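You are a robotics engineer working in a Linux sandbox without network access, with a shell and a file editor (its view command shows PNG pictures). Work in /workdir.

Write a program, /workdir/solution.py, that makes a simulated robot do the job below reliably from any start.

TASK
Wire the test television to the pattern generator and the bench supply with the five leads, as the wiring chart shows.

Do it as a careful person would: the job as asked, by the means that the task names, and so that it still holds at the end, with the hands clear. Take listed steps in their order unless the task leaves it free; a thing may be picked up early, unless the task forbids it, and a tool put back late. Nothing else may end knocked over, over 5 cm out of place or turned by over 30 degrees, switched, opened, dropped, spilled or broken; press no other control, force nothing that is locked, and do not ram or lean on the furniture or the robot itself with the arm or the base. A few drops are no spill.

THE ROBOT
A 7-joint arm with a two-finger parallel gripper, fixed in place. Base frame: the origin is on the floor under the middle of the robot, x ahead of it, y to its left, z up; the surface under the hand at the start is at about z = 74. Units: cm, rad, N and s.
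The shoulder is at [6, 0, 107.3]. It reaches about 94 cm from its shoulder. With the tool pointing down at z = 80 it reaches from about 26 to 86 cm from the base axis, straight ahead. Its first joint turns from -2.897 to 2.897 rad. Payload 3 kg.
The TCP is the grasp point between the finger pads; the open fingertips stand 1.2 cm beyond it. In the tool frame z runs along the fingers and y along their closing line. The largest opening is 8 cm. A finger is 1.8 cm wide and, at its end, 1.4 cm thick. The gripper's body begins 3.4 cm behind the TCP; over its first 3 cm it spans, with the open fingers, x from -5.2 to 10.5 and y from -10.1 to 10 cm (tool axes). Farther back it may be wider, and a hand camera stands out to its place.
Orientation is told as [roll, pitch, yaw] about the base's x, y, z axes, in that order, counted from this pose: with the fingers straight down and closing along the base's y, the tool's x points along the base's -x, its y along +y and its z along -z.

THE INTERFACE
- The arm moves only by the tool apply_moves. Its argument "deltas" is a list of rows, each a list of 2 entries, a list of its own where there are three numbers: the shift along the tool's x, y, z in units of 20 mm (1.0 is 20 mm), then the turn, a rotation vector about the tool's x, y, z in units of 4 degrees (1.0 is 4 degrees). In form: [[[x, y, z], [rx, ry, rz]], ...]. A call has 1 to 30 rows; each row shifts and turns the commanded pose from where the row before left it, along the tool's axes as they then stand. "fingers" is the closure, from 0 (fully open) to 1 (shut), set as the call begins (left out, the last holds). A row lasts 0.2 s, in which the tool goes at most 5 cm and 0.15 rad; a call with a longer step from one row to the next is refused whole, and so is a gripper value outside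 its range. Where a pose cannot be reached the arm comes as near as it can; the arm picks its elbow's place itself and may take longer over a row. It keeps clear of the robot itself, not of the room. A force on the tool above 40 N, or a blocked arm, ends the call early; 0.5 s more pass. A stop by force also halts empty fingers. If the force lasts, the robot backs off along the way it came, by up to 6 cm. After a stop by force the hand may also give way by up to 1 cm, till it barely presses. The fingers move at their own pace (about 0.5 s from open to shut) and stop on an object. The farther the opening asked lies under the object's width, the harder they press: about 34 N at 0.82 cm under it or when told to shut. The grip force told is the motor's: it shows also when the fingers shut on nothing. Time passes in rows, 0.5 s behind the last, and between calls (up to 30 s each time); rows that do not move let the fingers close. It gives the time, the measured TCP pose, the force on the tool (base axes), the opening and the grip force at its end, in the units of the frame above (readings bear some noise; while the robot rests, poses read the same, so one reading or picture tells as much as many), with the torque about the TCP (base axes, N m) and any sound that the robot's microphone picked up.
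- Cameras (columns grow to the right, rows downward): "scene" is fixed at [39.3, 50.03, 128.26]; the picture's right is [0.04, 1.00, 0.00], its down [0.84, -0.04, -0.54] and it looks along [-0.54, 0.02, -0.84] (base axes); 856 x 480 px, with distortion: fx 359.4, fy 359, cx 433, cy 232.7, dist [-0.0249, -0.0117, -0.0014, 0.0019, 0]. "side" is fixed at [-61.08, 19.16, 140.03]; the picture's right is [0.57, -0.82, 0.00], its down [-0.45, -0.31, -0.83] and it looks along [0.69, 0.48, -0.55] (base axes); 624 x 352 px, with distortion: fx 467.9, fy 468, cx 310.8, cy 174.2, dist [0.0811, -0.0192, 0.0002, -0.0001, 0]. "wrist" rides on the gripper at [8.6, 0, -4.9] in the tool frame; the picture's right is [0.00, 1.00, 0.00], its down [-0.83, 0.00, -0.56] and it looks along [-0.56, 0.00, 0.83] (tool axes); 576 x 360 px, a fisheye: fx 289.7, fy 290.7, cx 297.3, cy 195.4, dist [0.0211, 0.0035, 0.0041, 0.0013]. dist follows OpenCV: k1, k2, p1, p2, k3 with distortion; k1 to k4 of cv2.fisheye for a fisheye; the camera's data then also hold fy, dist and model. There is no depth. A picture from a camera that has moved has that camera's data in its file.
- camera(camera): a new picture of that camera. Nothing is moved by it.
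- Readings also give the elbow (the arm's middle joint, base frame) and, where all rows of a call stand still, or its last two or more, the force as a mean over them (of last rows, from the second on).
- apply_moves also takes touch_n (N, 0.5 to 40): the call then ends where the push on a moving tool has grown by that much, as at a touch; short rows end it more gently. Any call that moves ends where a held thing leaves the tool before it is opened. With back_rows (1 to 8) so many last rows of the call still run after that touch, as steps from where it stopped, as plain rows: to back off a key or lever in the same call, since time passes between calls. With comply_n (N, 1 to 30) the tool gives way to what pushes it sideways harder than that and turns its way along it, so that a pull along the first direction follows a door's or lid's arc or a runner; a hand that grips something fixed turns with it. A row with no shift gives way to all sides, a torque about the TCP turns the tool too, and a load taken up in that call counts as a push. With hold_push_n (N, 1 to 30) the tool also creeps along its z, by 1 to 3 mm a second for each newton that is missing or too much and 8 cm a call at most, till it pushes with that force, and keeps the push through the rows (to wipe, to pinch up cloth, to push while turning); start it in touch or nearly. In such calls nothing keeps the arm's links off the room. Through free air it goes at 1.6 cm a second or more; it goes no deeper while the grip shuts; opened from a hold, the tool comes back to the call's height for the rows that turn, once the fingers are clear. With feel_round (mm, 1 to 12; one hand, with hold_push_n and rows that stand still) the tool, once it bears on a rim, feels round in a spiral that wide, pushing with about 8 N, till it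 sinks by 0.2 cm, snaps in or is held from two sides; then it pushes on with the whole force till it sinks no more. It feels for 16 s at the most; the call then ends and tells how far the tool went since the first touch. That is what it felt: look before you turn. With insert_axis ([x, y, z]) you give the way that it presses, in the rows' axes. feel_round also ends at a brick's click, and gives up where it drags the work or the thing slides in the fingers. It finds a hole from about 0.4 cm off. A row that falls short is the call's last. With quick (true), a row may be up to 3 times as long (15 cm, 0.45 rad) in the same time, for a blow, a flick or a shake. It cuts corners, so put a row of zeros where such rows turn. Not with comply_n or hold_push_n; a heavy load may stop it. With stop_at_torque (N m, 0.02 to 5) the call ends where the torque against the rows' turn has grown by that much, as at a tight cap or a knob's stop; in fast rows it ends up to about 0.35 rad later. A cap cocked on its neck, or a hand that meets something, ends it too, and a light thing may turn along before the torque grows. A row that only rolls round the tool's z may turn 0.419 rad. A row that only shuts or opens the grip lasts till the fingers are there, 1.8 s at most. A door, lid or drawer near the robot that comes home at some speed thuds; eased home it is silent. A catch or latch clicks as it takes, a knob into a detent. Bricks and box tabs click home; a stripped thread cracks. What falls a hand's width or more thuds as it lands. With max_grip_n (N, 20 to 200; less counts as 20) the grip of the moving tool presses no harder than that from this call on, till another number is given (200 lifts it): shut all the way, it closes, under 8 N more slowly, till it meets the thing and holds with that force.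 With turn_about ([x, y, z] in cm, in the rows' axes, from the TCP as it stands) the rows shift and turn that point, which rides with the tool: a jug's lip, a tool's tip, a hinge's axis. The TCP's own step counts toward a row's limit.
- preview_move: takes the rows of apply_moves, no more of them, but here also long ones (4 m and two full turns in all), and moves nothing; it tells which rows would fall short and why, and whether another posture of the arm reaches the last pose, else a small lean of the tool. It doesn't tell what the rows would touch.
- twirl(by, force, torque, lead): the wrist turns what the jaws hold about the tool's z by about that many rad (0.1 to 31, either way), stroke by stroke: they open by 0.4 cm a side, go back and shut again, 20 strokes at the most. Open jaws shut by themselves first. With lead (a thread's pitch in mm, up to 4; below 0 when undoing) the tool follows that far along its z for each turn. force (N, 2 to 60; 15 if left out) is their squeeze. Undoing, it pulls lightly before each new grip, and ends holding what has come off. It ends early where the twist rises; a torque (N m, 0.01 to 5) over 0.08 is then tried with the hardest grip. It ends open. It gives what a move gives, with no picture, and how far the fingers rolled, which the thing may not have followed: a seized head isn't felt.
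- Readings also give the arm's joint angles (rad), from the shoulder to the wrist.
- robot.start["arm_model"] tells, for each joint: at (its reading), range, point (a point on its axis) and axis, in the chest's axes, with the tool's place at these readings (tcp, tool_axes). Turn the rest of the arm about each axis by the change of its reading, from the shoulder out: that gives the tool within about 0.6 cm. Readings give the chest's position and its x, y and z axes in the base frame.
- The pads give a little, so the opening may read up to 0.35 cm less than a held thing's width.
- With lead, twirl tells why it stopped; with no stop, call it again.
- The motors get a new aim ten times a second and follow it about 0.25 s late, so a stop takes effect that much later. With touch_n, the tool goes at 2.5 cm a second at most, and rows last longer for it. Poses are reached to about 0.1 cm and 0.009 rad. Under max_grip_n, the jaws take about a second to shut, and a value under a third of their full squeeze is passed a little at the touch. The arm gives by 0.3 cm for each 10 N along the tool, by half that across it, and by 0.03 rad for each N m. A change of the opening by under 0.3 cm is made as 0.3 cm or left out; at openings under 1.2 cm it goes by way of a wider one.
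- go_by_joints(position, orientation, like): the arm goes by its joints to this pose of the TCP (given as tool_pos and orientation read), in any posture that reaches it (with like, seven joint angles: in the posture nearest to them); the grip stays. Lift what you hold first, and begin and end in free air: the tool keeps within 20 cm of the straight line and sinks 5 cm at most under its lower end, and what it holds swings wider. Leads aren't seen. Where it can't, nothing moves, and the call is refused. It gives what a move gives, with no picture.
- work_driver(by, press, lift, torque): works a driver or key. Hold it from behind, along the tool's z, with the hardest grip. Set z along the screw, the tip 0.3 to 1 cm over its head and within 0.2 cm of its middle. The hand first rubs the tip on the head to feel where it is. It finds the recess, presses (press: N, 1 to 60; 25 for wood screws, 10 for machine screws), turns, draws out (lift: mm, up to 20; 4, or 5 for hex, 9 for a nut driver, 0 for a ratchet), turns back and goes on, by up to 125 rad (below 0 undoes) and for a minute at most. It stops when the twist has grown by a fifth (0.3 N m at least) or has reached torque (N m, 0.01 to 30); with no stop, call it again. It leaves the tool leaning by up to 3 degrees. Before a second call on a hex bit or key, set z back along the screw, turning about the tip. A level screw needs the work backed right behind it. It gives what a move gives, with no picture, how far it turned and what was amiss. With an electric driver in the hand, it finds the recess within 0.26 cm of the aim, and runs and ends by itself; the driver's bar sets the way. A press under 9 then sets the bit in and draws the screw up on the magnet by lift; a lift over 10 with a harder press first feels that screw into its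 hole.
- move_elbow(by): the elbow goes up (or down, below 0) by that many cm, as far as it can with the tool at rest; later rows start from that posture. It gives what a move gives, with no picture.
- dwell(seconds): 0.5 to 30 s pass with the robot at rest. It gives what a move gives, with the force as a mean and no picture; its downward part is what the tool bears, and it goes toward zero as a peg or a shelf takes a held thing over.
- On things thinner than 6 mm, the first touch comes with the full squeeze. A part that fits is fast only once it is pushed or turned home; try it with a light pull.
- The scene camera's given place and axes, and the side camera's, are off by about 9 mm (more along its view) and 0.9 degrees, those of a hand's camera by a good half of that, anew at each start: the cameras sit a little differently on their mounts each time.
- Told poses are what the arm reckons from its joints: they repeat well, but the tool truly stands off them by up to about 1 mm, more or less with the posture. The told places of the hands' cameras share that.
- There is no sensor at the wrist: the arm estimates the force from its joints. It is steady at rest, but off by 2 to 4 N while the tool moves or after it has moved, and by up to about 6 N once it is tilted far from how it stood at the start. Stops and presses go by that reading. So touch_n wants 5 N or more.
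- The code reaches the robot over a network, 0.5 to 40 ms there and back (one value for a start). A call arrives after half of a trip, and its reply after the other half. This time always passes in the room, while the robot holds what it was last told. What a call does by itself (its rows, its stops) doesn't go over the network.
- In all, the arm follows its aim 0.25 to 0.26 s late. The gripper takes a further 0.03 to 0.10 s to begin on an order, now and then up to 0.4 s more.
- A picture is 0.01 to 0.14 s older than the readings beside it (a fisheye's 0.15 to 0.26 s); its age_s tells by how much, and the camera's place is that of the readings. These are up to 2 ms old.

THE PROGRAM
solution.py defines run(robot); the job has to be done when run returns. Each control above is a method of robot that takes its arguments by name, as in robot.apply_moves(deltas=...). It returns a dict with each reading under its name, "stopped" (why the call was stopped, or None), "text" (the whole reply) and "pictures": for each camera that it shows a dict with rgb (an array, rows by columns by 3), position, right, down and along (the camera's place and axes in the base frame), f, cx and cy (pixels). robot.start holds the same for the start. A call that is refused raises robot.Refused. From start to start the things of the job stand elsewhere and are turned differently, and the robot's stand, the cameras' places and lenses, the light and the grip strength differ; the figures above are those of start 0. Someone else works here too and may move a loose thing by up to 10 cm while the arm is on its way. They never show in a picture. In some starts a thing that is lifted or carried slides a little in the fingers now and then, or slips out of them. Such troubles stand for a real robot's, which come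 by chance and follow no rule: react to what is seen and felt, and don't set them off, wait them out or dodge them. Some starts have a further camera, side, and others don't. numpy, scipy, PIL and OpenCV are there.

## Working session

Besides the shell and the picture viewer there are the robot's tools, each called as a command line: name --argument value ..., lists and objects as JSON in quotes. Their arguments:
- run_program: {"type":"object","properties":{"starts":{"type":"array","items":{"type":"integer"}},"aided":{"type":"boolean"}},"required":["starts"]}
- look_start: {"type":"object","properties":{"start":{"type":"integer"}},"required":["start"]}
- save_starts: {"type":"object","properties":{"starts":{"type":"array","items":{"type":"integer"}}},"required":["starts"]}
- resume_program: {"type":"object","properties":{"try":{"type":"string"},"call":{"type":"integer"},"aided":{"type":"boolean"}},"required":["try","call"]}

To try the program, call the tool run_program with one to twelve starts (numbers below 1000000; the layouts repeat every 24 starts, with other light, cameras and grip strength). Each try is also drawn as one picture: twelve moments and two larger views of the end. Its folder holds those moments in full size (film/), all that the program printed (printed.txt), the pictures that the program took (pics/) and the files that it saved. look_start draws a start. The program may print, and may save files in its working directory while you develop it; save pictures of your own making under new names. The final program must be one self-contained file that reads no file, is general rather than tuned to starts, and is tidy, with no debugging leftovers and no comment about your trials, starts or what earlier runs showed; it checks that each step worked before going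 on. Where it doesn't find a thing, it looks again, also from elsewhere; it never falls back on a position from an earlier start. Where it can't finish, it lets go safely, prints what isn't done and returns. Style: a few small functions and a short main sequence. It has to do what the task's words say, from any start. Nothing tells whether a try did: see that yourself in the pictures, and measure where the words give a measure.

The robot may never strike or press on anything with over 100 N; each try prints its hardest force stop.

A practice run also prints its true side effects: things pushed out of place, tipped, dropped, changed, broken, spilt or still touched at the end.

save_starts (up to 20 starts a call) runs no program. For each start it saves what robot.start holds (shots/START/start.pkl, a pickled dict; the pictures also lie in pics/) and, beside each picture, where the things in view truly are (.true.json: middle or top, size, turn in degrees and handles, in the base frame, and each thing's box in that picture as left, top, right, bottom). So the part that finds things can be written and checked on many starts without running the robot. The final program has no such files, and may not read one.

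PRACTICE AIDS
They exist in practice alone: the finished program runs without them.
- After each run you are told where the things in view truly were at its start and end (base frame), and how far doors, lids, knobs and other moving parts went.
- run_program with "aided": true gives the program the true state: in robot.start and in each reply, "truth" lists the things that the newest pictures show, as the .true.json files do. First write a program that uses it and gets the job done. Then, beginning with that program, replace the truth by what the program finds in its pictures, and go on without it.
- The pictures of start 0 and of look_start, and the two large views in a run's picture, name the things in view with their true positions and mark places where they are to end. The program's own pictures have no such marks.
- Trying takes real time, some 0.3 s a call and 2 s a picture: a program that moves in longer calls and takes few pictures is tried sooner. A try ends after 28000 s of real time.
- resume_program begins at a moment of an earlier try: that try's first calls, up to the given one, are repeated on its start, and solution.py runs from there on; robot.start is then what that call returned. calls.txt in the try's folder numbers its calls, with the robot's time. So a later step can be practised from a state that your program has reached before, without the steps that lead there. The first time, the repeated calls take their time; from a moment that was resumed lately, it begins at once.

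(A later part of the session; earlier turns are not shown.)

```bash
cd /workdir && cat dev/core.py
```

```text
from collections import namedtuple
from contextlib import suppress

import numpy as np
import cv2
from scipy import ndimage
from scipy.optimize import least_squares
from scipy.spatial.transform import Rotation

TABLE = 74.0
UP = np.array([0.0, 0.0, 1.0])
TOOL_DOWN = np.diag([-1.0, 1.0, -1.0])
PITCH = 3.7
RING = 0.95
SOCKET_Z = TABLE + 4.5
STILL = [[0, 0, 0], [0, 0, 0]]
FACING = -1j
SHOULDER = np.array([6.0, 0.0, 107.3])


def turn(rotvec):
    return Rotation.from_rotvec(rotvec).as_matrix()


def heading(yaw):
    return np.array([np.cos(yaw), np.sin(yaw), 0.0])


def unit(z):
    return z / abs(z)


def wrap(angle):
    return (angle + np.pi) % (2 * np.pi) - np.pi


def tool_axes(pose):
    return Rotation.from_euler("xyz", pose[3:]).as_matrix() @ TOOL_DOWN


def make_pose(pos, roll, pitch, yaw):
    """Six numbers, with the yaw counted the way the wrist can turn there."""
    middle = np.arctan2(pos[1], pos[0]) + np.pi / 4
    return np.r_[pos, roll, pitch, middle + wrap(yaw - middle)]


class View:
    """A picture of the hand camera with its place corrected by the mount error."""

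    def __init__(self, picture, mount, balance=None):
        self.picture = picture
        self.K = np.array([[picture["f"], 0, picture["cx"]], [0, picture["fy"], picture["cy"]], [0, 0, 1.0]])
        self.dist = np.array(picture["dist"], float)
        self.log = np.log(picture["rgb"].astype(np.float32) + 8)
        if balance is None:
            blueness = self.log[..., 2] - self.log[..., 0]
            mat = np.median(self.log[blueness > np.percentile(blueness, 70)], axis=0)
            balance = mat - mat.mean() - np.float32([-0.24, 0.04, 0.20])
        self.balance = balance
        self.log -= balance
        self.mounted(mount)

    def mounted(self, mount):
        told = np.array([self.picture[k] for k in ("right", "down", "along")], float)
        self.eye = self.picture["position"] + mount[:3] @ told
        self.axes = turn(mount[3:]) @ told
        return self

    def project(self, points):
        c = (np.asarray(points, float) - self.eye) @ self.axes.T
        r = np.hypot(c[..., 0], c[..., 1]) + 1e-9
        angle = np.arctan2(r, c[..., 2])
        scale = angle * np.polyval([*self.dist[::-1], 1], angle ** 2) / r
        return c[..., :2] * scale[..., None] * self.K.diagonal()[:2] + self.K[:2, 2]

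    def rays(self, pixels):
        flat = cv2.fisheye.undistortPoints(np.reshape(pixels, (-1, 1, 2)).astype(float), self.K, self.dist)[:, 0]
        rays = np.c_[flat, np.ones(len(flat))] @ self.axes
        return rays / np.linalg.norm(rays, axis=1, keepdims=True)

    def sees(self, points, margin=3):
        uv = self.project(points)
        return np.all((uv > margin) & (uv < np.array(self.log.shape[1::-1]) - 1 - margin), axis=-1)

    def sample(self, points, image=None):
        """Log colours at a two-dimensional array of points in space."""
        uv = self.project(points).astype(np.float32)
        return cv2.remap(self.log if image is None else image, uv, None, cv2.INTER_LINEAR, borderMode=cv2.BORDER_REPLICATE)


def grid(centre, across, down, width, height, step):
    a, b = np.meshgrid(np.arange(-width / 2, width / 2 + 1e-6, step), np.arange(-height / 2, height / 2 + 1e-6, step))
    return np.asarray(centre, float) + a[..., None] * across + b[..., None] * down


def blur(image, sigma):
    return cv2.GaussianBlur(image, (0, 0), sigma)


def peaks(score, size, least):
    return np.argwhere((score == ndimage.maximum_filter(score, size)) & (score > least))


class Arm:
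    """Moves to poses in the base frame and keeps track of the commanded pose."""

    def __init__(self, robot):
        self.robot = robot
        self.mount = np.zeros(6)
        self.balance = None
        self.heard = ""
        self.read(robot.start)
        self.aim = self.pose
        self.settled = True

    def read(self, reply):
        self.reply = reply
        self.pose = make_pose(reply["tool_pos"], *reply["orientation"])
        self.gap = reply["finger_gap"]
        self.heard += " ".join(line for line in reply["text"].splitlines() if line.startswith("heard"))

    def move(self, pose=None, step=3.0, rest=0, **options):
        """Goes straight to a pose; returns False if it did not get there."""
        pose = self.aim if pose is None else pose
        way = pose - self.aim
        path = np.linspace(self.aim, pose, int(max(np.linalg.norm(way[:3]) / step, np.linalg.norm(way[3:]) / 0.11)) + 2)
        rows = [[((b - a)[:3] @ tool_axes(a) / 2).tolist(),
                 (np.degrees(Rotation.from_matrix(tool_axes(a).T @ tool_axes(b)).as_rotvec()) / 4).tolist()]
                for a, b in zip(path, path[1:])] + [STILL] * rest
        for first in range(0, len(rows), 30):
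            self.read(self.robot.apply_moves(deltas=rows[first:first + 30], **options))
            if self.reply["stopped"]:
                break
        miss = self.pose - pose
        arrived = not self.reply["stopped"] and np.linalg.norm(miss[:3]) < 0.35 and np.linalg.norm(miss[3:]) < 0.03
        self.aim = pose if arrived else self.pose
        self.settled = arrived and rest > 0
        return arrived

    def shift(self, by, **options):
        return self.move(self.aim + np.r_[by, 0, 0, 0], **options)

    def settle_at(self, pose):
        """Goes to a pose, and once more if the readings show it off; returns False if it did not get there."""
        self.move(pose, step=1.5, rest=1)
        if not self.reply["stopped"] and np.linalg.norm((self.pose - pose)[:3]) > 0.15:
            note("  settle", (self.pose - pose)[:3])
            self.aim = self.pose
            self.move(pose, step=1.5, rest=1)
        return self.settled

    def straighten_elbow(self):
        if abs(self.reply["joint angles"][2]) > 0.6:
            self.read(self.robot.move_elbow(by=10))
            self.settled = False
            note("  elbow", self.reply["joint angles"], self.reply["stopped"], self.pose - self.aim)

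    def unwind(self):
        """Brings the arm back to its plain posture, with the tool where it is."""
        bearing = np.arctan2(self.pose[1], self.pose[0])
        like = [bearing, 0, 0, 2, 0, 1.1, bearing - self.pose[5]]
        with suppress(self.robot.Refused):
            self.read(self.robot.go_by_joints(position=self.reply["tool_pos"], orientation=self.reply["orientation"], like=like))
            self.aim, self.settled = self.pose, False
        note("  unwind", self.reply["joint angles"], self.reply["text"][:200])

    def look(self):
        """A picture of the hand camera, taken at rest because it lags behind the readings."""
        if not self.settled:
            self.move(rest=2)
        if np.linalg.norm((self.pose - self.aim)[:3]) > 0.2:
            self.aim = self.pose
        view = View(self.robot.camera(camera="wrist")["pictures"]["wrist"], self.mount, self.balance)
        view.fingertips = view.project(self.pose[:3] + tool_axes(self.pose) @ [1.1, 0, 1.3])[1]
        return view


def cord_heading(view):
    """Direction across the red and yellow cords, away from the robot, or None if none is in view."""
    points = grid([0, 0, TABLE + 0.3], heading(0), heading(np.pi / 2), 160, 160, 0.3)
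    log = blur(view.sample(points), 0.7)
    warm = log[..., 0] - log[..., 2]
    ground = ndimage.median_filter(warm, 11)
    labels, count = ndimage.label((warm > 0) & (ground < -0.2) & view.sees(points)
                                  & (np.linalg.norm(points[..., :2], axis=-1) < 80), np.ones((3, 3)))
    cords = [p for p in (points[labels == k + 1][:, :2] for k in range(count)) if np.ptp(p, axis=0).max() > 6]
    if not cords:
        return None
    across = np.linalg.eigh(sum(np.cov(p.T) * len(p) for p in cords))[1][:, 0]
    across *= np.sign(across @ np.vstack(cords).mean(0))
    return np.arctan2(across[1], across[0])


def find_triples(view, yaw):
    """The white rings that stand between a yellow and a red one: generator first, then television."""
    ahead, left = heading(yaw), heading(yaw + np.pi / 2)
    points = grid(75 * ahead - 10 * left + SOCKET_Z * UP, left, ahead, 110, 50, 0.2)
    r, g, b = np.moveaxis(view.sample(points), -1, 0)
    yellow, red, white = [(blur(m, 2.5) - blur(m, 8)) * view.sees(points) for m in (g - b, r - g, np.minimum(r, b))]
    triples = []
    for y in peaks(yellow, 9, 0.12):
        for q in peaks(red, 9, 0.12):
            span = points[tuple(y)] - points[tuple(q)]
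            line = ndimage.map_coordinates(white, np.linspace(y, q, 5).T, order=1)
            score = min(yellow[tuple(y)], red[tuple(q)], line[2] - max(line[1], line[3]))
            if abs(np.linalg.norm(span) - 2 * PITCH) < 0.9 and span @ left > 1.6 * PITCH and score > 0.12:
                triples.append((score, points[tuple(q)] + span / 2, span / np.linalg.norm(span)))
    pairs = [(a[0] + b[0], a[1], b[1]) for a in triples for b in triples
             if 18 < (a[1] - b[1]) @ a[2] < 45 and all(np.linalg.norm(np.cross(a[1] - b[1], t[2])) < 4 for t in (a, b))]
    return max(pairs, key=lambda p: p[0])[1:] if pairs else None


def measure_ring(view, centre, left, reach):
    """Pixel of the middle of the socket ring within reach of centre, or None."""
    step = 0.05
    points = grid(centre, -left, -UP, 2 * reach + 3, 2 * reach + 3, step)
    patch = blur(view.sample(points), 1.5)
    a, b = np.meshgrid(*[np.arange(-23, 24) * step] * 2)
    r = np.hypot(a, b) + 1e-9
    band = np.exp(-0.5 * ((r - RING) / 0.06) ** 2)
    drop = sum(cv2.filter2D(np.gradient(patch, step, axis=axis), -1, -band / band.sum() * c / r) for axis, c in ((1, a), (0, b)))
    drop = np.maximum(drop, 0)
    score = np.linalg.norm(drop, axis=-1) * (np.linalg.norm(points - centre, axis=-1) < reach)
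    best = np.unravel_index(score.argmax(), score.shape)
    angles, radii = np.linspace(0, 2 * np.pi, 48, endpoint=False), np.arange(0.7, 1.3, 0.01)
    rim = np.outer(np.cos(angles), left) + np.outer(np.sin(angles), UP)
    spokes = points[best] + radii[:, None] * rim[:, None]
    if score[best] < 0.6 or not view.sees(spokes).all():
        return None
    slope = ndimage.gaussian_filter1d(np.exp(view.sample(spokes)) @ drop[best], 4, axis=1, order=1)
    edge = rim * radii[slope.argmin(1), None]
    fit = least_squares(lambda x: np.linalg.norm(edge - x[0] * left - x[1] * UP, axis=1) - x[2], [0, 0, RING],
                        loss="cauchy", f_scale=0.03)
    if np.mean(np.abs(fit.fun) < 0.06) < 0.8:
        return None
    return view.project(points[best] + fit.x[0] * left + fit.x[1] * UP)


RINGS = {"supply": (0, 1), "generator": (2, 1, 0, -1), "television": (4, 1, 0, -1, -2)}


class Bench:
    """The row of panels. A place is a complex number: cm to the left along them, plus 1j per cm in front of them."""

    def __init__(self, origins, yaw):
        self.origins, self.yaw = origins, yaw
        self.ahead, self.left = heading(yaw), heading(yaw + np.pi / 2)
        self.origin = origins["generator"] * [1, 1, 0] + TABLE * UP
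        self.wall = self.mouth(("television", 0)).real - 22

    def socket(self, box, number):
        return self.origins[box] + number * PITCH * self.left

    def mouth(self, socket):
        return self.place(self.socket(*socket))

    def spot(self, place, height):
        return (self.origin + np.multiply.outer(np.real(place), self.left)
                - np.multiply.outer(np.imag(place), self.ahead) + np.multiply.outer(height, UP))

    def place(self, point):
        return (point - self.origin) @ (self.left - 1j * self.ahead)

    def pose(self, place, height, way=FACING, tilt=0.0, roll=0.0):
        """The hand pointing along way, with the fingertips swung forward by tilt."""
        return make_pose(self.spot(place, height), roll, -tilt, self.yaw + np.angle(way / FACING))


def calibrate(views, bench):
    """Fits the places of the boxes and the camera's mount error to the rings seen in several views."""
    def unpack(x):
        for view in views:
            view.mounted(x[:6])
        return Bench(dict(zip(RINGS, x[7:].reshape(3, 3))), x[6])

    def misfit(x):
        fitted = unpack(x)
        pixels = [view.project(fitted.socket(*ring)) - pixel for view, ring, pixel in seen]
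        return np.r_[np.ravel(pixels), (x - first) * weights]

    x = first = np.r_[np.zeros(6), bench.yaw, np.ravel([bench.origins[box] for box in RINGS])]
    weights = np.r_[[0.5] * 3, [30] * 3, [0.1] * 10]
    for reach in (1.6, 0.6):
        bench, seen = unpack(x), []
        for view in views:
            for ring in [(box, number) for box in RINGS for number in RINGS[box]]:
                ray = bench.socket(*ring) - view.eye
                if np.linalg.norm(ray) < min(30, 2 * ray @ bench.ahead) and view.sees(bench.socket(*ring)):
                    pixel = measure_ring(view, bench.socket(*ring), bench.left, reach)
                    if pixel is not None:
                        seen.append((view, ring, pixel))
        if any(len({id(view) for view, ring, _ in seen if ring[0] == box}) < 2 for box in RINGS):
            return None
        fit = least_squares(misfit, x, loss="soft_l1", f_scale=0.5)
        x = fit.x
    error = np.median(np.abs(fit.fun[:2 * len(seen)]))
    note("calib", len(seen), round(error, 2), x[:3], np.degrees(x[3:7]))
    return (unpack(x), x[:6]) if error < 0.8 else None


def find_bench(arm):
    """Looks round from a safe height till the generator and the television are in view."""
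    bearing = np.arctan2(arm.pose[1], arm.pose[0])
    first = cord_heading(View(arm.robot.start["pictures"]["wrist"], arm.mount))
    for offset in (0.0, 0.3, -0.3, 0.8, -0.8, 1.3, -1.3, 1.9, -1.9):
        yaw = (bearing if first is None else first) + offset
        arm.move(make_pose(46 * heading(yaw - 0.2) + (TABLE + 30) * UP, 0, -0.25, yaw), rest=1, fingers=0.0)
        view = arm.look()
        found = find_triples(view, yaw)
        if found:
            arm.balance = view.balance
            generator, television = found
            left = (generator - television) / np.linalg.norm(generator - television)
            origins = {"supply": generator + 5 * PITCH * left, "generator": generator, "television": television}
            return Bench(origins, np.arctan2(-left[0], left[1]))
    return None


SURVEY = [(17, 6, 14, 0, 25, 0), (12, 8, 15, 35, 5, 0), (4, 6, 14, 0, 25, 20), (0, 6, 13, -35, 20, 0),
          (-10, 8, 16, 0, 10, -20), (-20, 6, 13, 30, 25, 0), (-24, 5, 12, 0, 25, 0), (-29, 7, 14, -35, 5, 0)]


def survey(arm):
    for attempt in range(3):
        bench = find_bench(arm)
        if bench is None:
            return None
        views = []
        arm.move(bench.pose(15 + 12j, 22, tilt=0.25))
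        for s, d, h, *angles in SURVEY:
            yaw, tilt, roll = np.radians(angles)
            arm.move(bench.pose(complex(s, d + attempt), h + attempt, FACING * np.exp(1j * yaw), tilt, roll), rest=1)
            views.append(arm.look())
        arm.shift(8 * UP - 8 * bench.ahead)
        result = calibrate(views, bench)
        if result:
            bench, arm.mount = result
            return bench
    return None
```

```bash
cd /workdir && cat dev/see.py
```

```text
LEADS = ("blue", "black", "yellow", "white", "red")
WIDTH = {"blue": 1.3, "black": 2.1, "yellow": 1.3, "white": 1.3, "red": 1.3}
PIN = {"blue": 1.0, "black": 0.9, "yellow": 1.4, "white": 1.4, "red": 1.4}
RADIUS = 0.65
STEP = 0.1
Plug = namedtuple("Plug", "lead place way height cord score slant")


def patch(a0, a1, b0, b1, step=0.2):
    """Points that fill a rectangle, as complex numbers."""
    a, b = (np.linspace(lo, hi, int((hi - lo) / step + 1.5)) for lo, hi in ((a0, a1), (b0, b1)))
    return np.add.outer(a, 1j * b).ravel()


def colour_maps(log):
    """For each lead, how much every pixel of a top view has its colour rather than the mat's (0 to 1)."""
    small = cv2.resize(log, None, fx=STEP / 0.4, fy=STEP / 0.4, interpolation=cv2.INTER_AREA)
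    ground = cv2.medianBlur(np.uint8(np.clip(small * 45, 0, 255)), 19).astype(np.float32) / 45 + 0.011
    r, g, b = np.moveaxis(log - cv2.resize(blur(ground, 1.5), log.shape[1::-1]), -1, 0)
    yellow = np.minimum((g - b - 0.25) / 0.6, (r - b) / 1.0)
    red = (r - g - 0.4 - 0.5 * np.maximum(g - b, 0)) / 0.6
    dull = 1 - np.clip(blur(np.clip(np.maximum(red, yellow), 0, 1), 1) * 4, 0, 1)
    dark = np.minimum((-g - 0.15) / 0.4, (blur(r - b, 1.5) + 0.08) / 0.13)
    grey = np.minimum((r - b - 0.1) / 0.25, (-b - 0.05) / 0.2)
    maps = {"yellow": yellow, "red": red,
            "blue": np.minimum((b - g - 0.06) / 0.25, (b - r - 0.08) / 0.35),
            "white": np.minimum((np.exp(b) - 0.95) / 0.35, (np.exp(r) - 1.15) / 0.9) * dull,
            "black": np.maximum(dark, grey) * dull}
    return {lead: np.clip(m, 0, 1) for lead, m in maps.items()}


def silhouette(lead, places, slant):
    """How a plug that points along +1 covers these places when seen with the given slant per cm of height."""
    up = np.linspace(-RADIUS, RADIUS, 9)[:, None]
    z = places + slant * up
    radial = np.hypot(z.imag, up)
    body = np.maximum(abs(z.real) - 1.5, abs(z.imag) - WIDTH[lead] / 2 if lead == "black" else radial - RADIUS)
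    tail = np.maximum(z.real, radial - np.interp(z.real, [-2.6, -2.4, -1.5], [0.22, 0.36, 0.45]))
    return np.clip(0.5 - np.minimum(body, tail).min(0) / 0.3, 0, 1)


def likeness(colour, model):
    """How well a colour map suits a silhouette (1 at the best); a faint map counts for less."""
    return np.corrcoef(colour + 1e-6 * model, model)[0, 1] * min(1, colour @ model / (model @ model) / 0.6)


def outline(plug, places, margin):
    """Which of the places a plug covers, from its pin to the start of its cord."""
    z = (places - plug.place) / plug.way
    return (abs(z.imag) < WIDTH[plug.lead] / 2 + margin) & (z.real > -2.3 - margin) & (z.real < 1.5 + PIN[plug.lead] + margin)


class TopView:
    """A camera view laid flat on a level plane at the given height."""

    def __init__(self, bench, view, corner, size, height=RADIUS):
        self.places = corner + np.arange(0, size.real, STEP) + 1j * np.arange(0, size.imag, STEP)[:, None]
        self.height = height
        points = bench.spot(self.places, height)
        self.slant = (bench.place(view.eye) - self.places) / (view.eye[2] - TABLE - height)
        self.seen = view.sees(points) & (view.project(points)[..., 1] < view.fingertips)
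        log = view.sample(points)
        log[~self.seen] = np.median(log[self.seen], axis=0)
        self.colours = {lead: m * self.seen for lead, m in colour_maps(log).items()}
        bright = sum(m for lead, m in self.colours.items() if lead != "black")
        self.hidden = {lead: np.clip(2 * (bright - m * (lead != "black")) + ~self.seen, 0, 1) for lead, m in self.colours.items()}

    def at(self, image, places):
        pixel = (np.asarray(places) - self.places[0, 0]) / STEP
        return ndimage.map_coordinates(image, [pixel.imag, pixel.real], order=1)

    def trace(self, lead, place, way, length):
        """Follows a cord in steps of 1 cm; gives its points and how plain each is."""
        bends = np.linspace(-0.6, 0.6, 25)
        points, plain = [], []
        for _ in range(length):
            ways = way * np.exp(1j * bends)
            ahead = place + np.outer(ways, np.linspace(0.4, 2.6, 12))
            seen = np.maximum(self.at(self.colours[lead], ahead), 0.25 * self.at(self.hidden[lead], ahead)).mean(1)
            best = np.argmax(seen - 0.25 * bends ** 2)
            way = ways[best]
            place += way
            across = 1j * way * np.linspace(-0.5, 0.5, 11)
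            weights = self.at(self.colours[lead], place + across)
            place += weights @ across / (weights.sum() + 0.5)
            points.append(place)
            plain.append(seen[best])
        return np.array(points), np.array(plain)

    def fit(self, lead, place, way):
        """The pose near the given one in which a plug's silhouette suits the colour best, and how well."""
        window = patch(-3.6, 2.7, -2.1, 2.1, 0.15)
        window = window[(window.real < 1.6) | (abs(window.imag) > WIDTH[lead] / 2)]
        model = silhouette(lead, window, self.at(self.slant, [place])[0] / way)
        shown = self.at(self.hidden[lead], place + way * window) < 0.5
        share = model[shown].sum() / model.sum()
        if share < 0.4:
            return place, way, 0.0
        window, model = window[shown], model[shown]

        def pose(x):
            return place + way * complex(*x[:2]), way * np.exp(1j * x[2])

        def misfit(x):
            centre, axis = pose(x)
            return self.at(self.colours[lead], centre + axis * window) - x[3] * model

        fit = least_squares(misfit, [0, 0, 0, 0.9], max_nfev=15, ftol=1e-3)
        return *pose(fit.x), likeness(fit.fun + fit.x[3] * model, model) * (0.8 + 0.2 * share)

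    def plugs(self, lead):
        """All that looks like a plug of this lead with a cord behind it."""
        ways = np.exp(1j * np.arange(24) * np.pi / 12)
        for peak in peaks(blur(self.colours[lead], 5), 15, 0.42):
            middle = self.places[tuple(peak)]
            tail = self.at(self.colours[lead] + 0.3 * self.hidden[lead], middle - np.outer(ways, patch(1.2, 3.6, -0.2, 0.2))).mean(1)
            for way in ways[(tail >= np.roll(tail, 1)) & (tail > np.roll(tail, -1)) & (tail > 0.2)]:
                place, way, score = self.fit(lead, *self.fit(lead, middle, way)[:2])
                cord, plain = self.trace(lead, place - 2.3 * way, -way, 40)
                score -= 0.6 * max(0, 0.35 - np.median(plain[:7]))
                if score > 0.7:
                    yield Plug(lead, place, way, self.height, cord, score, self.at(self.slant, [place])[0])


class Mat:
    """What lies in front of the boxes, seen from above from several places."""

    def __init__(self, bench, views):
        self.tops = [TopView(bench, view, bench.wall + 0.5 + 0.4j, 88 + 44j) for view in views]
        self.places, self.at = self.tops[0].places, self.tops[0].at
        steepest = np.argmin([abs(top.slant) + 9 * ~top.seen for top in self.tops], axis=0)
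        self.colours = {lead: np.choose(steepest, [top.colours[lead] for top in self.tops]) for lead in LEADS}
        self.plain = {lead: np.float32(m > 0.7) for lead, m in self.colours.items()}
        self.things = np.float32(sum(self.colours.values()) > 0.45)

    def plugs(self, lead):
        """The plugs of a lead, the plainest first; where two views show one, they also give its height."""
        found = sorted((p for top in self.tops for p in top.plugs(lead)), key=lambda p: 0.15 * abs(p.slant) - p.score)
        plugs = []
        while found:
            plug = found.pop(0)
            for other in found:
                if abs(plug.slant - other.slant) > 0.4 and abs(plug.way - other.way) < 0.4:
                    rise = (other.place - plug.place) / (plug.slant - other.slant)
                    if abs(rise.imag) < 0.5 and -0.5 < rise.real < 4:
                        found = [p for p in found if abs(p.place - other.place) > 2]
                        rise = rise.real * (rise.real > 0.8)
                        plug = plug._replace(place=plug.place + plug.slant * rise, height=plug.height + rise)
                        break
            plugs.append(plug)
            found = [p for p in found if abs(p.place - plug.place) > 2.5]
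        return plugs


def plug_in_socket(bench, views, lead, home):
    """How far the plug in a socket stands out beyond its home, or None if there is none."""
    view, height = min(views, key=lambda v: abs(bench.place(v.eye) - home)), SOCKET_Z - TABLE
    strip = np.arange(-9, 9, STEP) + 1j * np.arange(0, 3.6, STEP)[:, None]
    log = blur(view.sample(bench.spot(home + strip, height)), 0.7)
    tint, near = log @ ([-0.5, -1, 1.5] if lead == "blue" else [1, 0, -1]), abs(strip.real) < 1.8
    tint = (tint - np.median(tint, axis=1, keepdims=True))[near]
    tint = tint if lead == "blue" else abs(tint)
    colour = np.clip(tint / max(0.25, 0.9 * np.percentile(tint, 90)), 0, 1)
    slant = (bench.place(view.eye) - home) / (view.eye[2] - TABLE - height)

    def model(x):
        return silhouette(lead, (strip[near] - complex(*x[:2])) / FACING, slant / FACING)

    fits = [least_squares(lambda x: x[2] * model(x) - colour, [0, out, 1], bounds=([-0.8, -0.7, 0], [0.8, 1.5, 2]), ftol=1e-4)
            for out in (0, 0.6, 1.2)]
    x = min(fits, key=lambda fit: fit.cost).x
    note("   likeness", lead, likeness(colour, model(x)), x[1], x[0])
    return x[1] + {"black": 0.25, "white": -0.08}.get(lead, 0) if likeness(colour, model(x)) > 0.6 else None
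```

```bash
cd /workdir && cat dev/plan.py
```

```text
CHART = {"blue": (("supply", 0), ("television", 4)),
         "black": (("generator", 3), ("television", 2)),
         "yellow": (("generator", 1), ("television", 1)),
         "white": (("generator", 0), ("television", 0)),
         "red": (("generator", -1), ("television", -1))}
GRIP_TILT = 0.17
OVER_AXIS = 1.12
HOME = 1.5
DEEP = 10.5
ANCHOR = 21
Grip = namedtuple("Grip", "place height way tilt opening")
Step = namedtuple("Step", "cost action plug grip")
NO_STEP = Step(0, None, None, None)

# The hand's outline: (forward, above the grasp point, half width) of its body, camera, fingertips and front box.
EDGES = [(1.8, 3.4, 10.1), (-1.8, 3.4, 10.1), (3.2, 5.5, 10.1), (-3.2, 5.5, 10.1), (-7.7, 5.2, 2), (-9.7, 4, 2),
         (0.9, -1.1, 1.4), (-0.9, -1.1, 1.4), *((forward, 4.43, 2.2) for forward in np.linspace(3.4, 5.2, 10))]
HULL = np.array([(forward, y, above) for forward, above, half in EDGES for y in np.linspace(-half, half, int(half) + 3)])

# How far aside and askew the open fingers may stand from a plug; they draw it in and straighten it as they shut.
OFFSETS = [(0.58 * k, 0) for k in range(-5, 6)] + [(0, skew) for skew in (0.25, -0.25, 0.45, -0.45)]

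# How the hand rakes: (way, tilt, height, how far its lowest edge trails, where its back comes low, extra cost).
RAKES = ((FACING, 0.35, 1.5, 0.43, 10.5, 0), (-FACING, -0.7, 1.54, -0.09, 6.8, 2.5))


def in_socket(bench, lead, socket, out=0.0):
    """A plug that sits in a socket, with its cord arching towards the middle of the bench, and the grip on it."""
    mouth, inward = bench.mouth(socket), 1 if socket[0] == "television" else -1
    cord = np.linspace(mouth + 5j, mouth + 17j + 11 * inward, ANCHOR + 1)
    plug = Plug(lead, mouth + 1j * (HOME + out), FACING, SOCKET_Z - TABLE, cord, 1, 0)
    return plug, Grip(plug.place + 0.3j, plug.height + 0.8, FACING, GRIP_TILT, WIDTH[lead] + 0.9)


def cheapest(steps):
    return min(steps, key=lambda step: step.cost, default=None)


class Plan:
    """Weighs what can be done next with the loose plugs as they lie."""

    def __init__(self, bench, mat, empty, tried):
        self.bench, self.mat, self.empty, self.tried = bench, mat, empty, tried
        self.filled = [bench.mouth(s) for lead in CHART for s in CHART[lead] if s not in empty[lead]]
        found = {lead: [p for p in mat.plugs(lead) if not self.is_in(p)] for lead in CHART}
        self.plugs = [plug for lead in CHART for plug in found[lead][:len(empty[lead])]]
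        self.miscounted = {lead for lead in CHART if sum(p.score > 0.83 for p in found[lead]) != len(empty[lead])}

    def is_in(self, plug):
        raised = plug.place + plug.slant * (SOCKET_Z - TABLE - plug.height)
        return abs(plug.way - FACING) < 0.5 and any(abs(raised - mouth - 2j) < 1.8 for mouth in self.filled)

    def fits(self, grip, also=()):
        """Whether the arm reaches a grip with the hand clear of the boxes, the wall and the plugs that are in."""
        pose = self.bench.pose(*grip[:4])
        bearing = np.arctan2(pose[1], pose[0])
        wrist = pose[:3] - 20.7 * tool_axes(pose)[:, 2] - 8.8 * heading(bearing) - SHOULDER
        if not (29 < np.linalg.norm(wrist) < 70 and abs(pose[5] - bearing - np.pi / 4) < 2.72 + 0.35 * abs(grip.tilt)):
            return False
        side = (HULL[:, 0] + 1j * HULL[:, 2]) * np.exp(1j * grip.tilt)
        places = grip.place + grip.way * (side.real + 1j * HULL[:, 1])
        s, d = places.real, places.imag
        top = np.where(d < 0.25, np.where(s < self.bench.mouth(("television", 5)).real, 7.1, 10.2), 0.0)
        top[s > self.bench.mouth(("supply", 3.8)).real] += 3
        for mouth in [*self.filled, *also]:
            top = np.maximum(top, (abs(s - mouth.real) < 1.8) * np.interp(d, [5, 6, 9, 12], [5.5, 4.8, 4.5, 0]))
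        return bool(np.all((grip.height + side.imag > top) & (s > self.bench.wall + 0.5)))

    def socket_for(self, plug):
        if plug.height == SOCKET_Z - TABLE:
            return min(CHART[plug.lead], key=lambda s: abs(self.bench.mouth(s) - plug.place))
        sockets = self.empty[plug.lead]
        mate = [p.place for p in self.plugs if p.lead == plug.lead and p is not plug] + [plug.cord[ANCHOR]]
        return sockets[0] if plug.place.real > mate[0].real else sockets[-1]

    def side(self, plug):
        """+1 for the left end of a lead, -1 for the right one."""
        return -1 if self.socket_for(plug)[0] == "television" else 1

    def swung(self, plug, grip, place, way):
        """Where a grip goes when its plug is laid elsewhere; None if the wrist would wind a loop into the cord."""
        spin = way / plug.way
        target = grip._replace(place=place + (grip.place - plug.place) * spin, way=grip.way * spin)
        turned = self.bench.pose(*target[:4])[5] - self.bench.pose(*grip[:4])[5]
        wanted = np.angle(way * self.side(plug)) - np.angle(plug.way * self.side(plug))
        return target if abs(turned - wanted) < 1 else None

    def around(self, plug):
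        """Maps of all things but this plug, and of those among them that stand higher than a cord."""
        places = self.mat.places
        tall = cv2.morphologyEx(self.mat.things, cv2.MORPH_OPEN, cv2.getStructuringElement(cv2.MORPH_ELLIPSE, (11, 11)))
        for other in self.plugs:
            tall[outline(other, places, 0.0)] = 1
        for mouth in self.filled:
            tall[(abs(places.real - mouth.real) < 1.5) & (places.imag < 10)] = 1
        keep = ~outline(plug, places, 0.35)
        return np.maximum(self.mat.things, tall) * keep, tall * keep

    def area(self, image, place, way, *box):
        return self.mat.at(image, place + way * patch(*box)).sum() * 0.04

    def drag(self, plug, other):
        """How much another loose plug would be dragged along because its cord touches this plug or lies on its cord."""
        if other.lead == plug.lead or abs(other.place - plug.place) > 30:
            return 0
        half = WIDTH[plug.lead] / 2 + 0.7
        if self.area(self.mat.plain[other.lead], plug.place, plug.way, -2.3, 1.2, -half, half) > 0.15:
            return 7
        path = np.linspace(plug.cord[:ANCHOR], plug.cord[1:ANCHOR + 1], 6, endpoint=False).T.ravel()
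        under = (self.mat.at(self.mat.colours[other.lead], path) > 0.7) & (abs(path - other.place) < 22)
        return 7 * (1 - under.argmax() / len(path)) * (under.sum() > 1)

    def burden(self, plug):
        """How much other leads lie on a plug and its cord."""
        others = sum(self.mat.plain[lead] for lead in LEADS if lead != plug.lead)
        on_plug = self.area(others, plug.place, plug.way, -2.4, 1.3 + PIN[plug.lead], -0.3, 0.3)
        return min(4, 10 * on_plug) + sum(self.drag(plug, other) for other in self.plugs)

    def stretches(self, plug, count):
        """Number, place and direction of the points of a plug's cord that are plain to see."""
        plain = self.mat.at(self.mat.colours[plug.lead], plug.cord) > 0.35
        return [(k, plug.cord[k], unit(plug.cord[k - 1] - plug.cord[k + 1])) for k in range(1, count) if plain[k]]

    def holds(self, plug, low, tall):
        """The ways to take a plug by its body, with the fingertips above any cords that lie beside it."""
        for aside, skew in OFFSETS:
            opening = min(8, WIDTH[plug.lead] + 0.9 + 2 * abs(aside) + 3 * abs(skew))
            axis = plug.way * np.exp(1j * skew)
            for along in (-0.3, 0, -0.8):
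                place, half = plug.place + plug.way * complex(along, aside), opening / 2 + 1.55
                cords, things = (self.area(image, place, axis, -1, 1.3, -half, half) for image in (low, tall))
                cost = 0.4 * abs(aside) + 5 * abs(skew) + 0.8 * abs(along + 0.3) + 8 * things + 0.7 * cords
                height = plug.height + OVER_AXIS - 0.15 * (cords < 0.05)
                for way, tilt in ((axis, GRIP_TILT), (axis, 0), (-axis, 0)):
                    grip = Grip(place, height - 0.12 * (tilt == 0), way, tilt, opening)
                    if self.fits(grip):
                        yield cost + 0.2 * (tilt == 0), grip

    def pinches(self, plug, low):
        """The ways to take a plug by its cord, where nothing else lies."""
        for k, point, along in self.stretches(plug, 12):
            mess = sum(self.area(low, point, along * sign, -1.2, 1.2, 0.6, 2.3) for sign in (1, -1))
            for way, tilt in ((along, 0), (-along, 0), (along, 0.26), (-along, 0.26)):
                grip = Grip(point, 1.33 + 0.7 * tilt, way, tilt, 1.4)
                if self.fits(grip):
                    yield 2 + 0.25 * k + tilt + 25 * mess, grip

    def hooks(self, plug):
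        """Where the shut fingers can come down behind a cord or its plug, each with a cost and the room left."""
        edges = [(0.2 * k, point) for k, point, along in self.stretches(plug, 38) if abs(along.real) > 0.6 and point.imag < 12]
        if abs(plug.way.real) > 0.6:
            rim = (WIDTH[plug.lead] / 2 + abs(plug.way.imag)) / abs(plug.way.real) - 0.4
            edges += [(2.5 + along, plug.place + along * plug.way - 1j * rim) for along in (-0.4, 0.5, 1.4)]
        for cost, point in edges:
            for way, tilt, height, trail, back, extra in RAKES:
                grips = [(behind, Grip(point - 1j * (behind + trail), height, way, tilt, 0)) for behind in (0.85, 0.6, 0.37)]
                behind, grip = next((pair for pair in grips if self.fits(pair[1])), (0, None))
                if grip:
                    yield cost + extra + 3 * (0.85 - behind), grip, (point - grip.place).imag, back
                if behind > 0.8:
                    break

    def rakes(self, plug, low, tall):
        """The ways to draw a plug away from the boxes with hooked fingers; the opening stands for the stroke."""
        for cost, grip, room, back in self.hooks(plug) if plug.place.imag < 9.7 else ():
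            cost += 2.4 * self.area(tall, grip.place, 1, -1.6, 1.6, -1.4, 0.8)
            cost += 0.6 * self.area(tall, grip.place, 1, -2.2, 2.2, back - 0.7, back + 0.7)
            for stroke in {max(1.5, goal - plug.place.imag) for goal in (8.8, 11.2)}:
                landing = 1.5 * min(3, self.area(tall, plug.place, 1, -3, 3, 0, stroke + 3.5)) + 0.8 * (plug.place.imag + stroke < 11)
                mess = 0.6 * self.area(tall + 0.7 * low, grip.place, 1, -1.5, 1.5, room + 0.6, stroke + 1.5)
                yield cost + landing + mess, grip._replace(opening=stroke + room - 0.6)

    def partings(self, plug, tall):
        """The ways to rake a plug that was hard to take away from what leaves no room for a finger beside it."""
        half = WIDTH[plug.lead] / 2
        for pull in (1j * plug.way, -1j * plug.way) if self.tries("plug_in", plug) + self.tries("lay_free", plug) else ():
            if self.area(tall, plug.place, -pull, half, half + 1.6, -1.3, 1.3) > 0.3:
                for way, tilt, height, trail, _, extra in RAKES:
                    grip = Grip(plug.place - pull * (half + 0.2 + trail), height, way * pull / 1j, tilt, 4)
                    if self.fits(grip) and self.fits(grip._replace(place=grip.place + 4 * pull)):
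                        yield 1 + extra - pull.imag + 2 * self.area(tall, plug.place, pull, half, 6, -2, 2), grip

    def tries(self, action, plug):
        return self.tried.count((action, self.socket_for(plug)))

    def best(self, action, plug, grips):
        """The step with the cheapest of the grips, or None; chance varies a step that keeps being tried."""
        chance, spread = np.random.default_rng(len(self.tried)), 2 * max(0, self.tries(action, plug) - 2)
        return cheapest(Step(cost + spread * chance.random(), action, plug, grip) for cost, grip in grips)

    def options(self, plug):
        """The best way to plug in, to move and to rake a plug, each a step or None."""
        low, tall = self.around(plug)
        holds, burden = list(self.holds(plug, low, tall)), self.burden(plug)
        mouth = self.bench.mouth(self.socket_for(plug))
        wiring = [(cost + burden + 3 * (plug.height > 1), grip) for cost, grip in holds
                  if grip.tilt and self.swung(plug, grip, mouth + 8j, FACING)]
        moving = [(cost + burden + 6 * (self.swung(plug, grip, mouth + 22j, self.side(plug)) is None), grip)
                  for cost, grip in [*holds, *self.pinches(plug, low)]]
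        return (self.best("plug_in", plug, wiring), self.best("lay_free", plug, moving),
                self.best("rake", plug, [*self.rakes(plug, low, tall), *self.partings(plug, tall)]))

    def covers(self, socket, places):
        """Which places the cord from a socket would come to lie over."""
        aside = (places - self.bench.mouth(socket)).real * (-1 if socket[0] == "television" else 1)
        return (-14 < aside) & (aside < 3) & (places.imag < 21)

    def harm(self, plug, other, wiring):
        """How much harder it gets to take another plug, by its own best wiring step, once this one is in."""
        socket = self.socket_for(plug)
        mouth = self.bench.mouth(socket)
        blocked = not self.fits(wiring.grip, [mouth]) if wiring else abs(other.place - mouth) < 16
        shut_in = other.place.imag < DEEP and abs((other.place - mouth).real) < 12
        return 0 if other is plug else 25 if blocked else 15 * (shut_in or self.covers(socket, other.place))

    def hinders(self, plug, other):
        """Whether a plug lies close to another one or where that is to be raked, or its cord lies against it."""
        apart, room = plug.place - other.place, 10 if other.place.imag < DEEP else 4
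        return self.drag(other, plug) > 0 or abs(apart.real) < 6 and -3 < apart.imag < room

    def unplugging(self, plug):
        """The step that takes out the latest of the plugs whose cords arch over a loose one, or None."""
        over = [(lead, s) for lead in CHART for s in CHART[lead] if lead != plug.lead and s not in self.empty[lead]
                and abs((self.bench.mouth(s) - plug.place).real) < 14
                and self.area(self.mat.plain[lead], plug.place, 1, -4, 4, -4, 4) > 1]
        if not over:
            return None
        latest = {socket: k for k, (_, socket) in enumerate(self.tried)}
        lead, socket = max(over, key=lambda pair: latest.get(pair[1], 0))
        failures = sum(s == self.socket_for(plug) for _, s in self.tried[latest.get(socket, 0):])
        cost = max(5, 16 - 4 * failures) + 12 * self.tried.count(("unplug", socket))
        return Step(cost, "unplug", *in_socket(self.bench, lead, socket))

    def choose(self):
        """The most promising next step, or None; steps that were tried before count for less."""
        def dearer(step, by):
            count = self.tries(step.action, step.plug)
            return step._replace(cost=step.cost + by + {"plug_in": 2.5, "rake": 0.7 * count, "lay_free": 7 * count}[step.action] * count)

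        options = [(plug, *self.options(plug)) for plug in self.plugs]
        deep = any(not wiring and (moving or raking) for _, wiring, moving, raking in options)
        cramped = [plug for plug, wiring, moving, raking in options if (wiring or raking or moving or NO_STEP).cost > 2.5]
        steps = [dearer(wiring, 25 * deep + 0.03 * abs(self.bench.mouth(self.socket_for(plug)) + 10)
                        + sum(self.harm(plug, p, w) for p, w, _, _ in options)) for plug, wiring, _, _ in options if wiring]
        first = cheapest(steps)
        for plug, wiring, moving, raking in options:
            harmed = first and self.harm(first.plug, plug, wiring)
            if raking and (harmed or not wiring or wiring.cost > 1.5):
                steps.append(dearer(raking, 1))
            if moving:
                in_the_way = not wiring or any(self.hinders(plug, other) for other in cramped)
                steps.append(dearer(moving, 4 if in_the_way else 7 if harmed else 45))
            if not wiring or wiring.cost > 13 or self.tries("plug_in", plug):
                steps += filter(None, [self.unplugging(plug)])
        note("  options", " ".join(f"{a[:4]}-{p.lead[:3]}{p.place.real:.0f}:{c:.1f}" for c, a, p, g in sorted(steps, key=lambda s: s[0])[:8]))
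        return cheapest(steps)

    def free_spot(self, plug, grip):
        """The grip moved to where its plug lies flat and free, out of the way, and without a pull on its cord."""
        low, tall = self.around(plug)
        for point in plug.cord[:12]:
            low[abs(self.mat.places - point) < 0.8] = 0
        side, own = self.side(plug), self.socket_for(plug)
        places = patch(self.bench.wall + 8, 27, 13, 40, 1.0)
        slew = np.angle((places - plug.cord[ANCHOR]) * side)
        ways = side * np.exp(1j * np.clip(slew, -0.6, 0.6))
        cost = 0.15 * abs(places - plug.place) + 6 * (abs(places - plug.place) < 3) + 12 * np.maximum(0, abs(slew) - 0.6)
        cost += 0.6 * np.maximum(0, abs(abs(places - plug.cord[ANCHOR]) - 21.7) - 1.7)
        for image, room, stretch in ((tall, 4, [-2, 0, 2.5]), (low, 1.5, [-2, 0, 2.5]), (low, 0.7, np.arange(-7, -2, 0.7))):
            free = ndimage.distance_transform_edt(image == 0) * STEP
            cost += 3 * np.maximum(0, room - self.mat.at(free, places[:, None] + np.outer(ways, stretch)).min(1))
        cord = np.linspace(places, plug.cord[ANCHOR], 20)
        for other in self.plugs:
            if other.lead != plug.lead:
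                cost += 1.5 * np.maximum(0, 4 - abs(cord - other.place).min(0))
                cost += 3 * (other.place.imag < 11) * (abs((places - other.place).real) < 7) * (places.imag < 17)
        cost += 9 * np.any([self.covers(s, places - 1.5j) | (abs(places - self.bench.mouth(s) - 12j) < 7)
                            for lead in CHART for s in CHART[lead] if s != own], axis=0)
        for socket in set(CHART[plug.lead]) - {own, *self.empty[plug.lead]}:
            cost += 3 * np.maximum(0, abs(places - self.bench.mouth(socket) - 7j) - 39)
        for k in np.argsort(cost)[:400]:
            target = self.swung(plug, grip, places[k], ways[k])
            if target and self.fits(target) and self.fits(Grip(places[k], RADIUS + OVER_AXIS, ways[k], GRIP_TILT, 0)):
                return target._replace(height=min(target.height, RADIUS + OVER_AXIS))
        return grip._replace(place=complex(np.clip(grip.place.real, -30, 18), 22))
```

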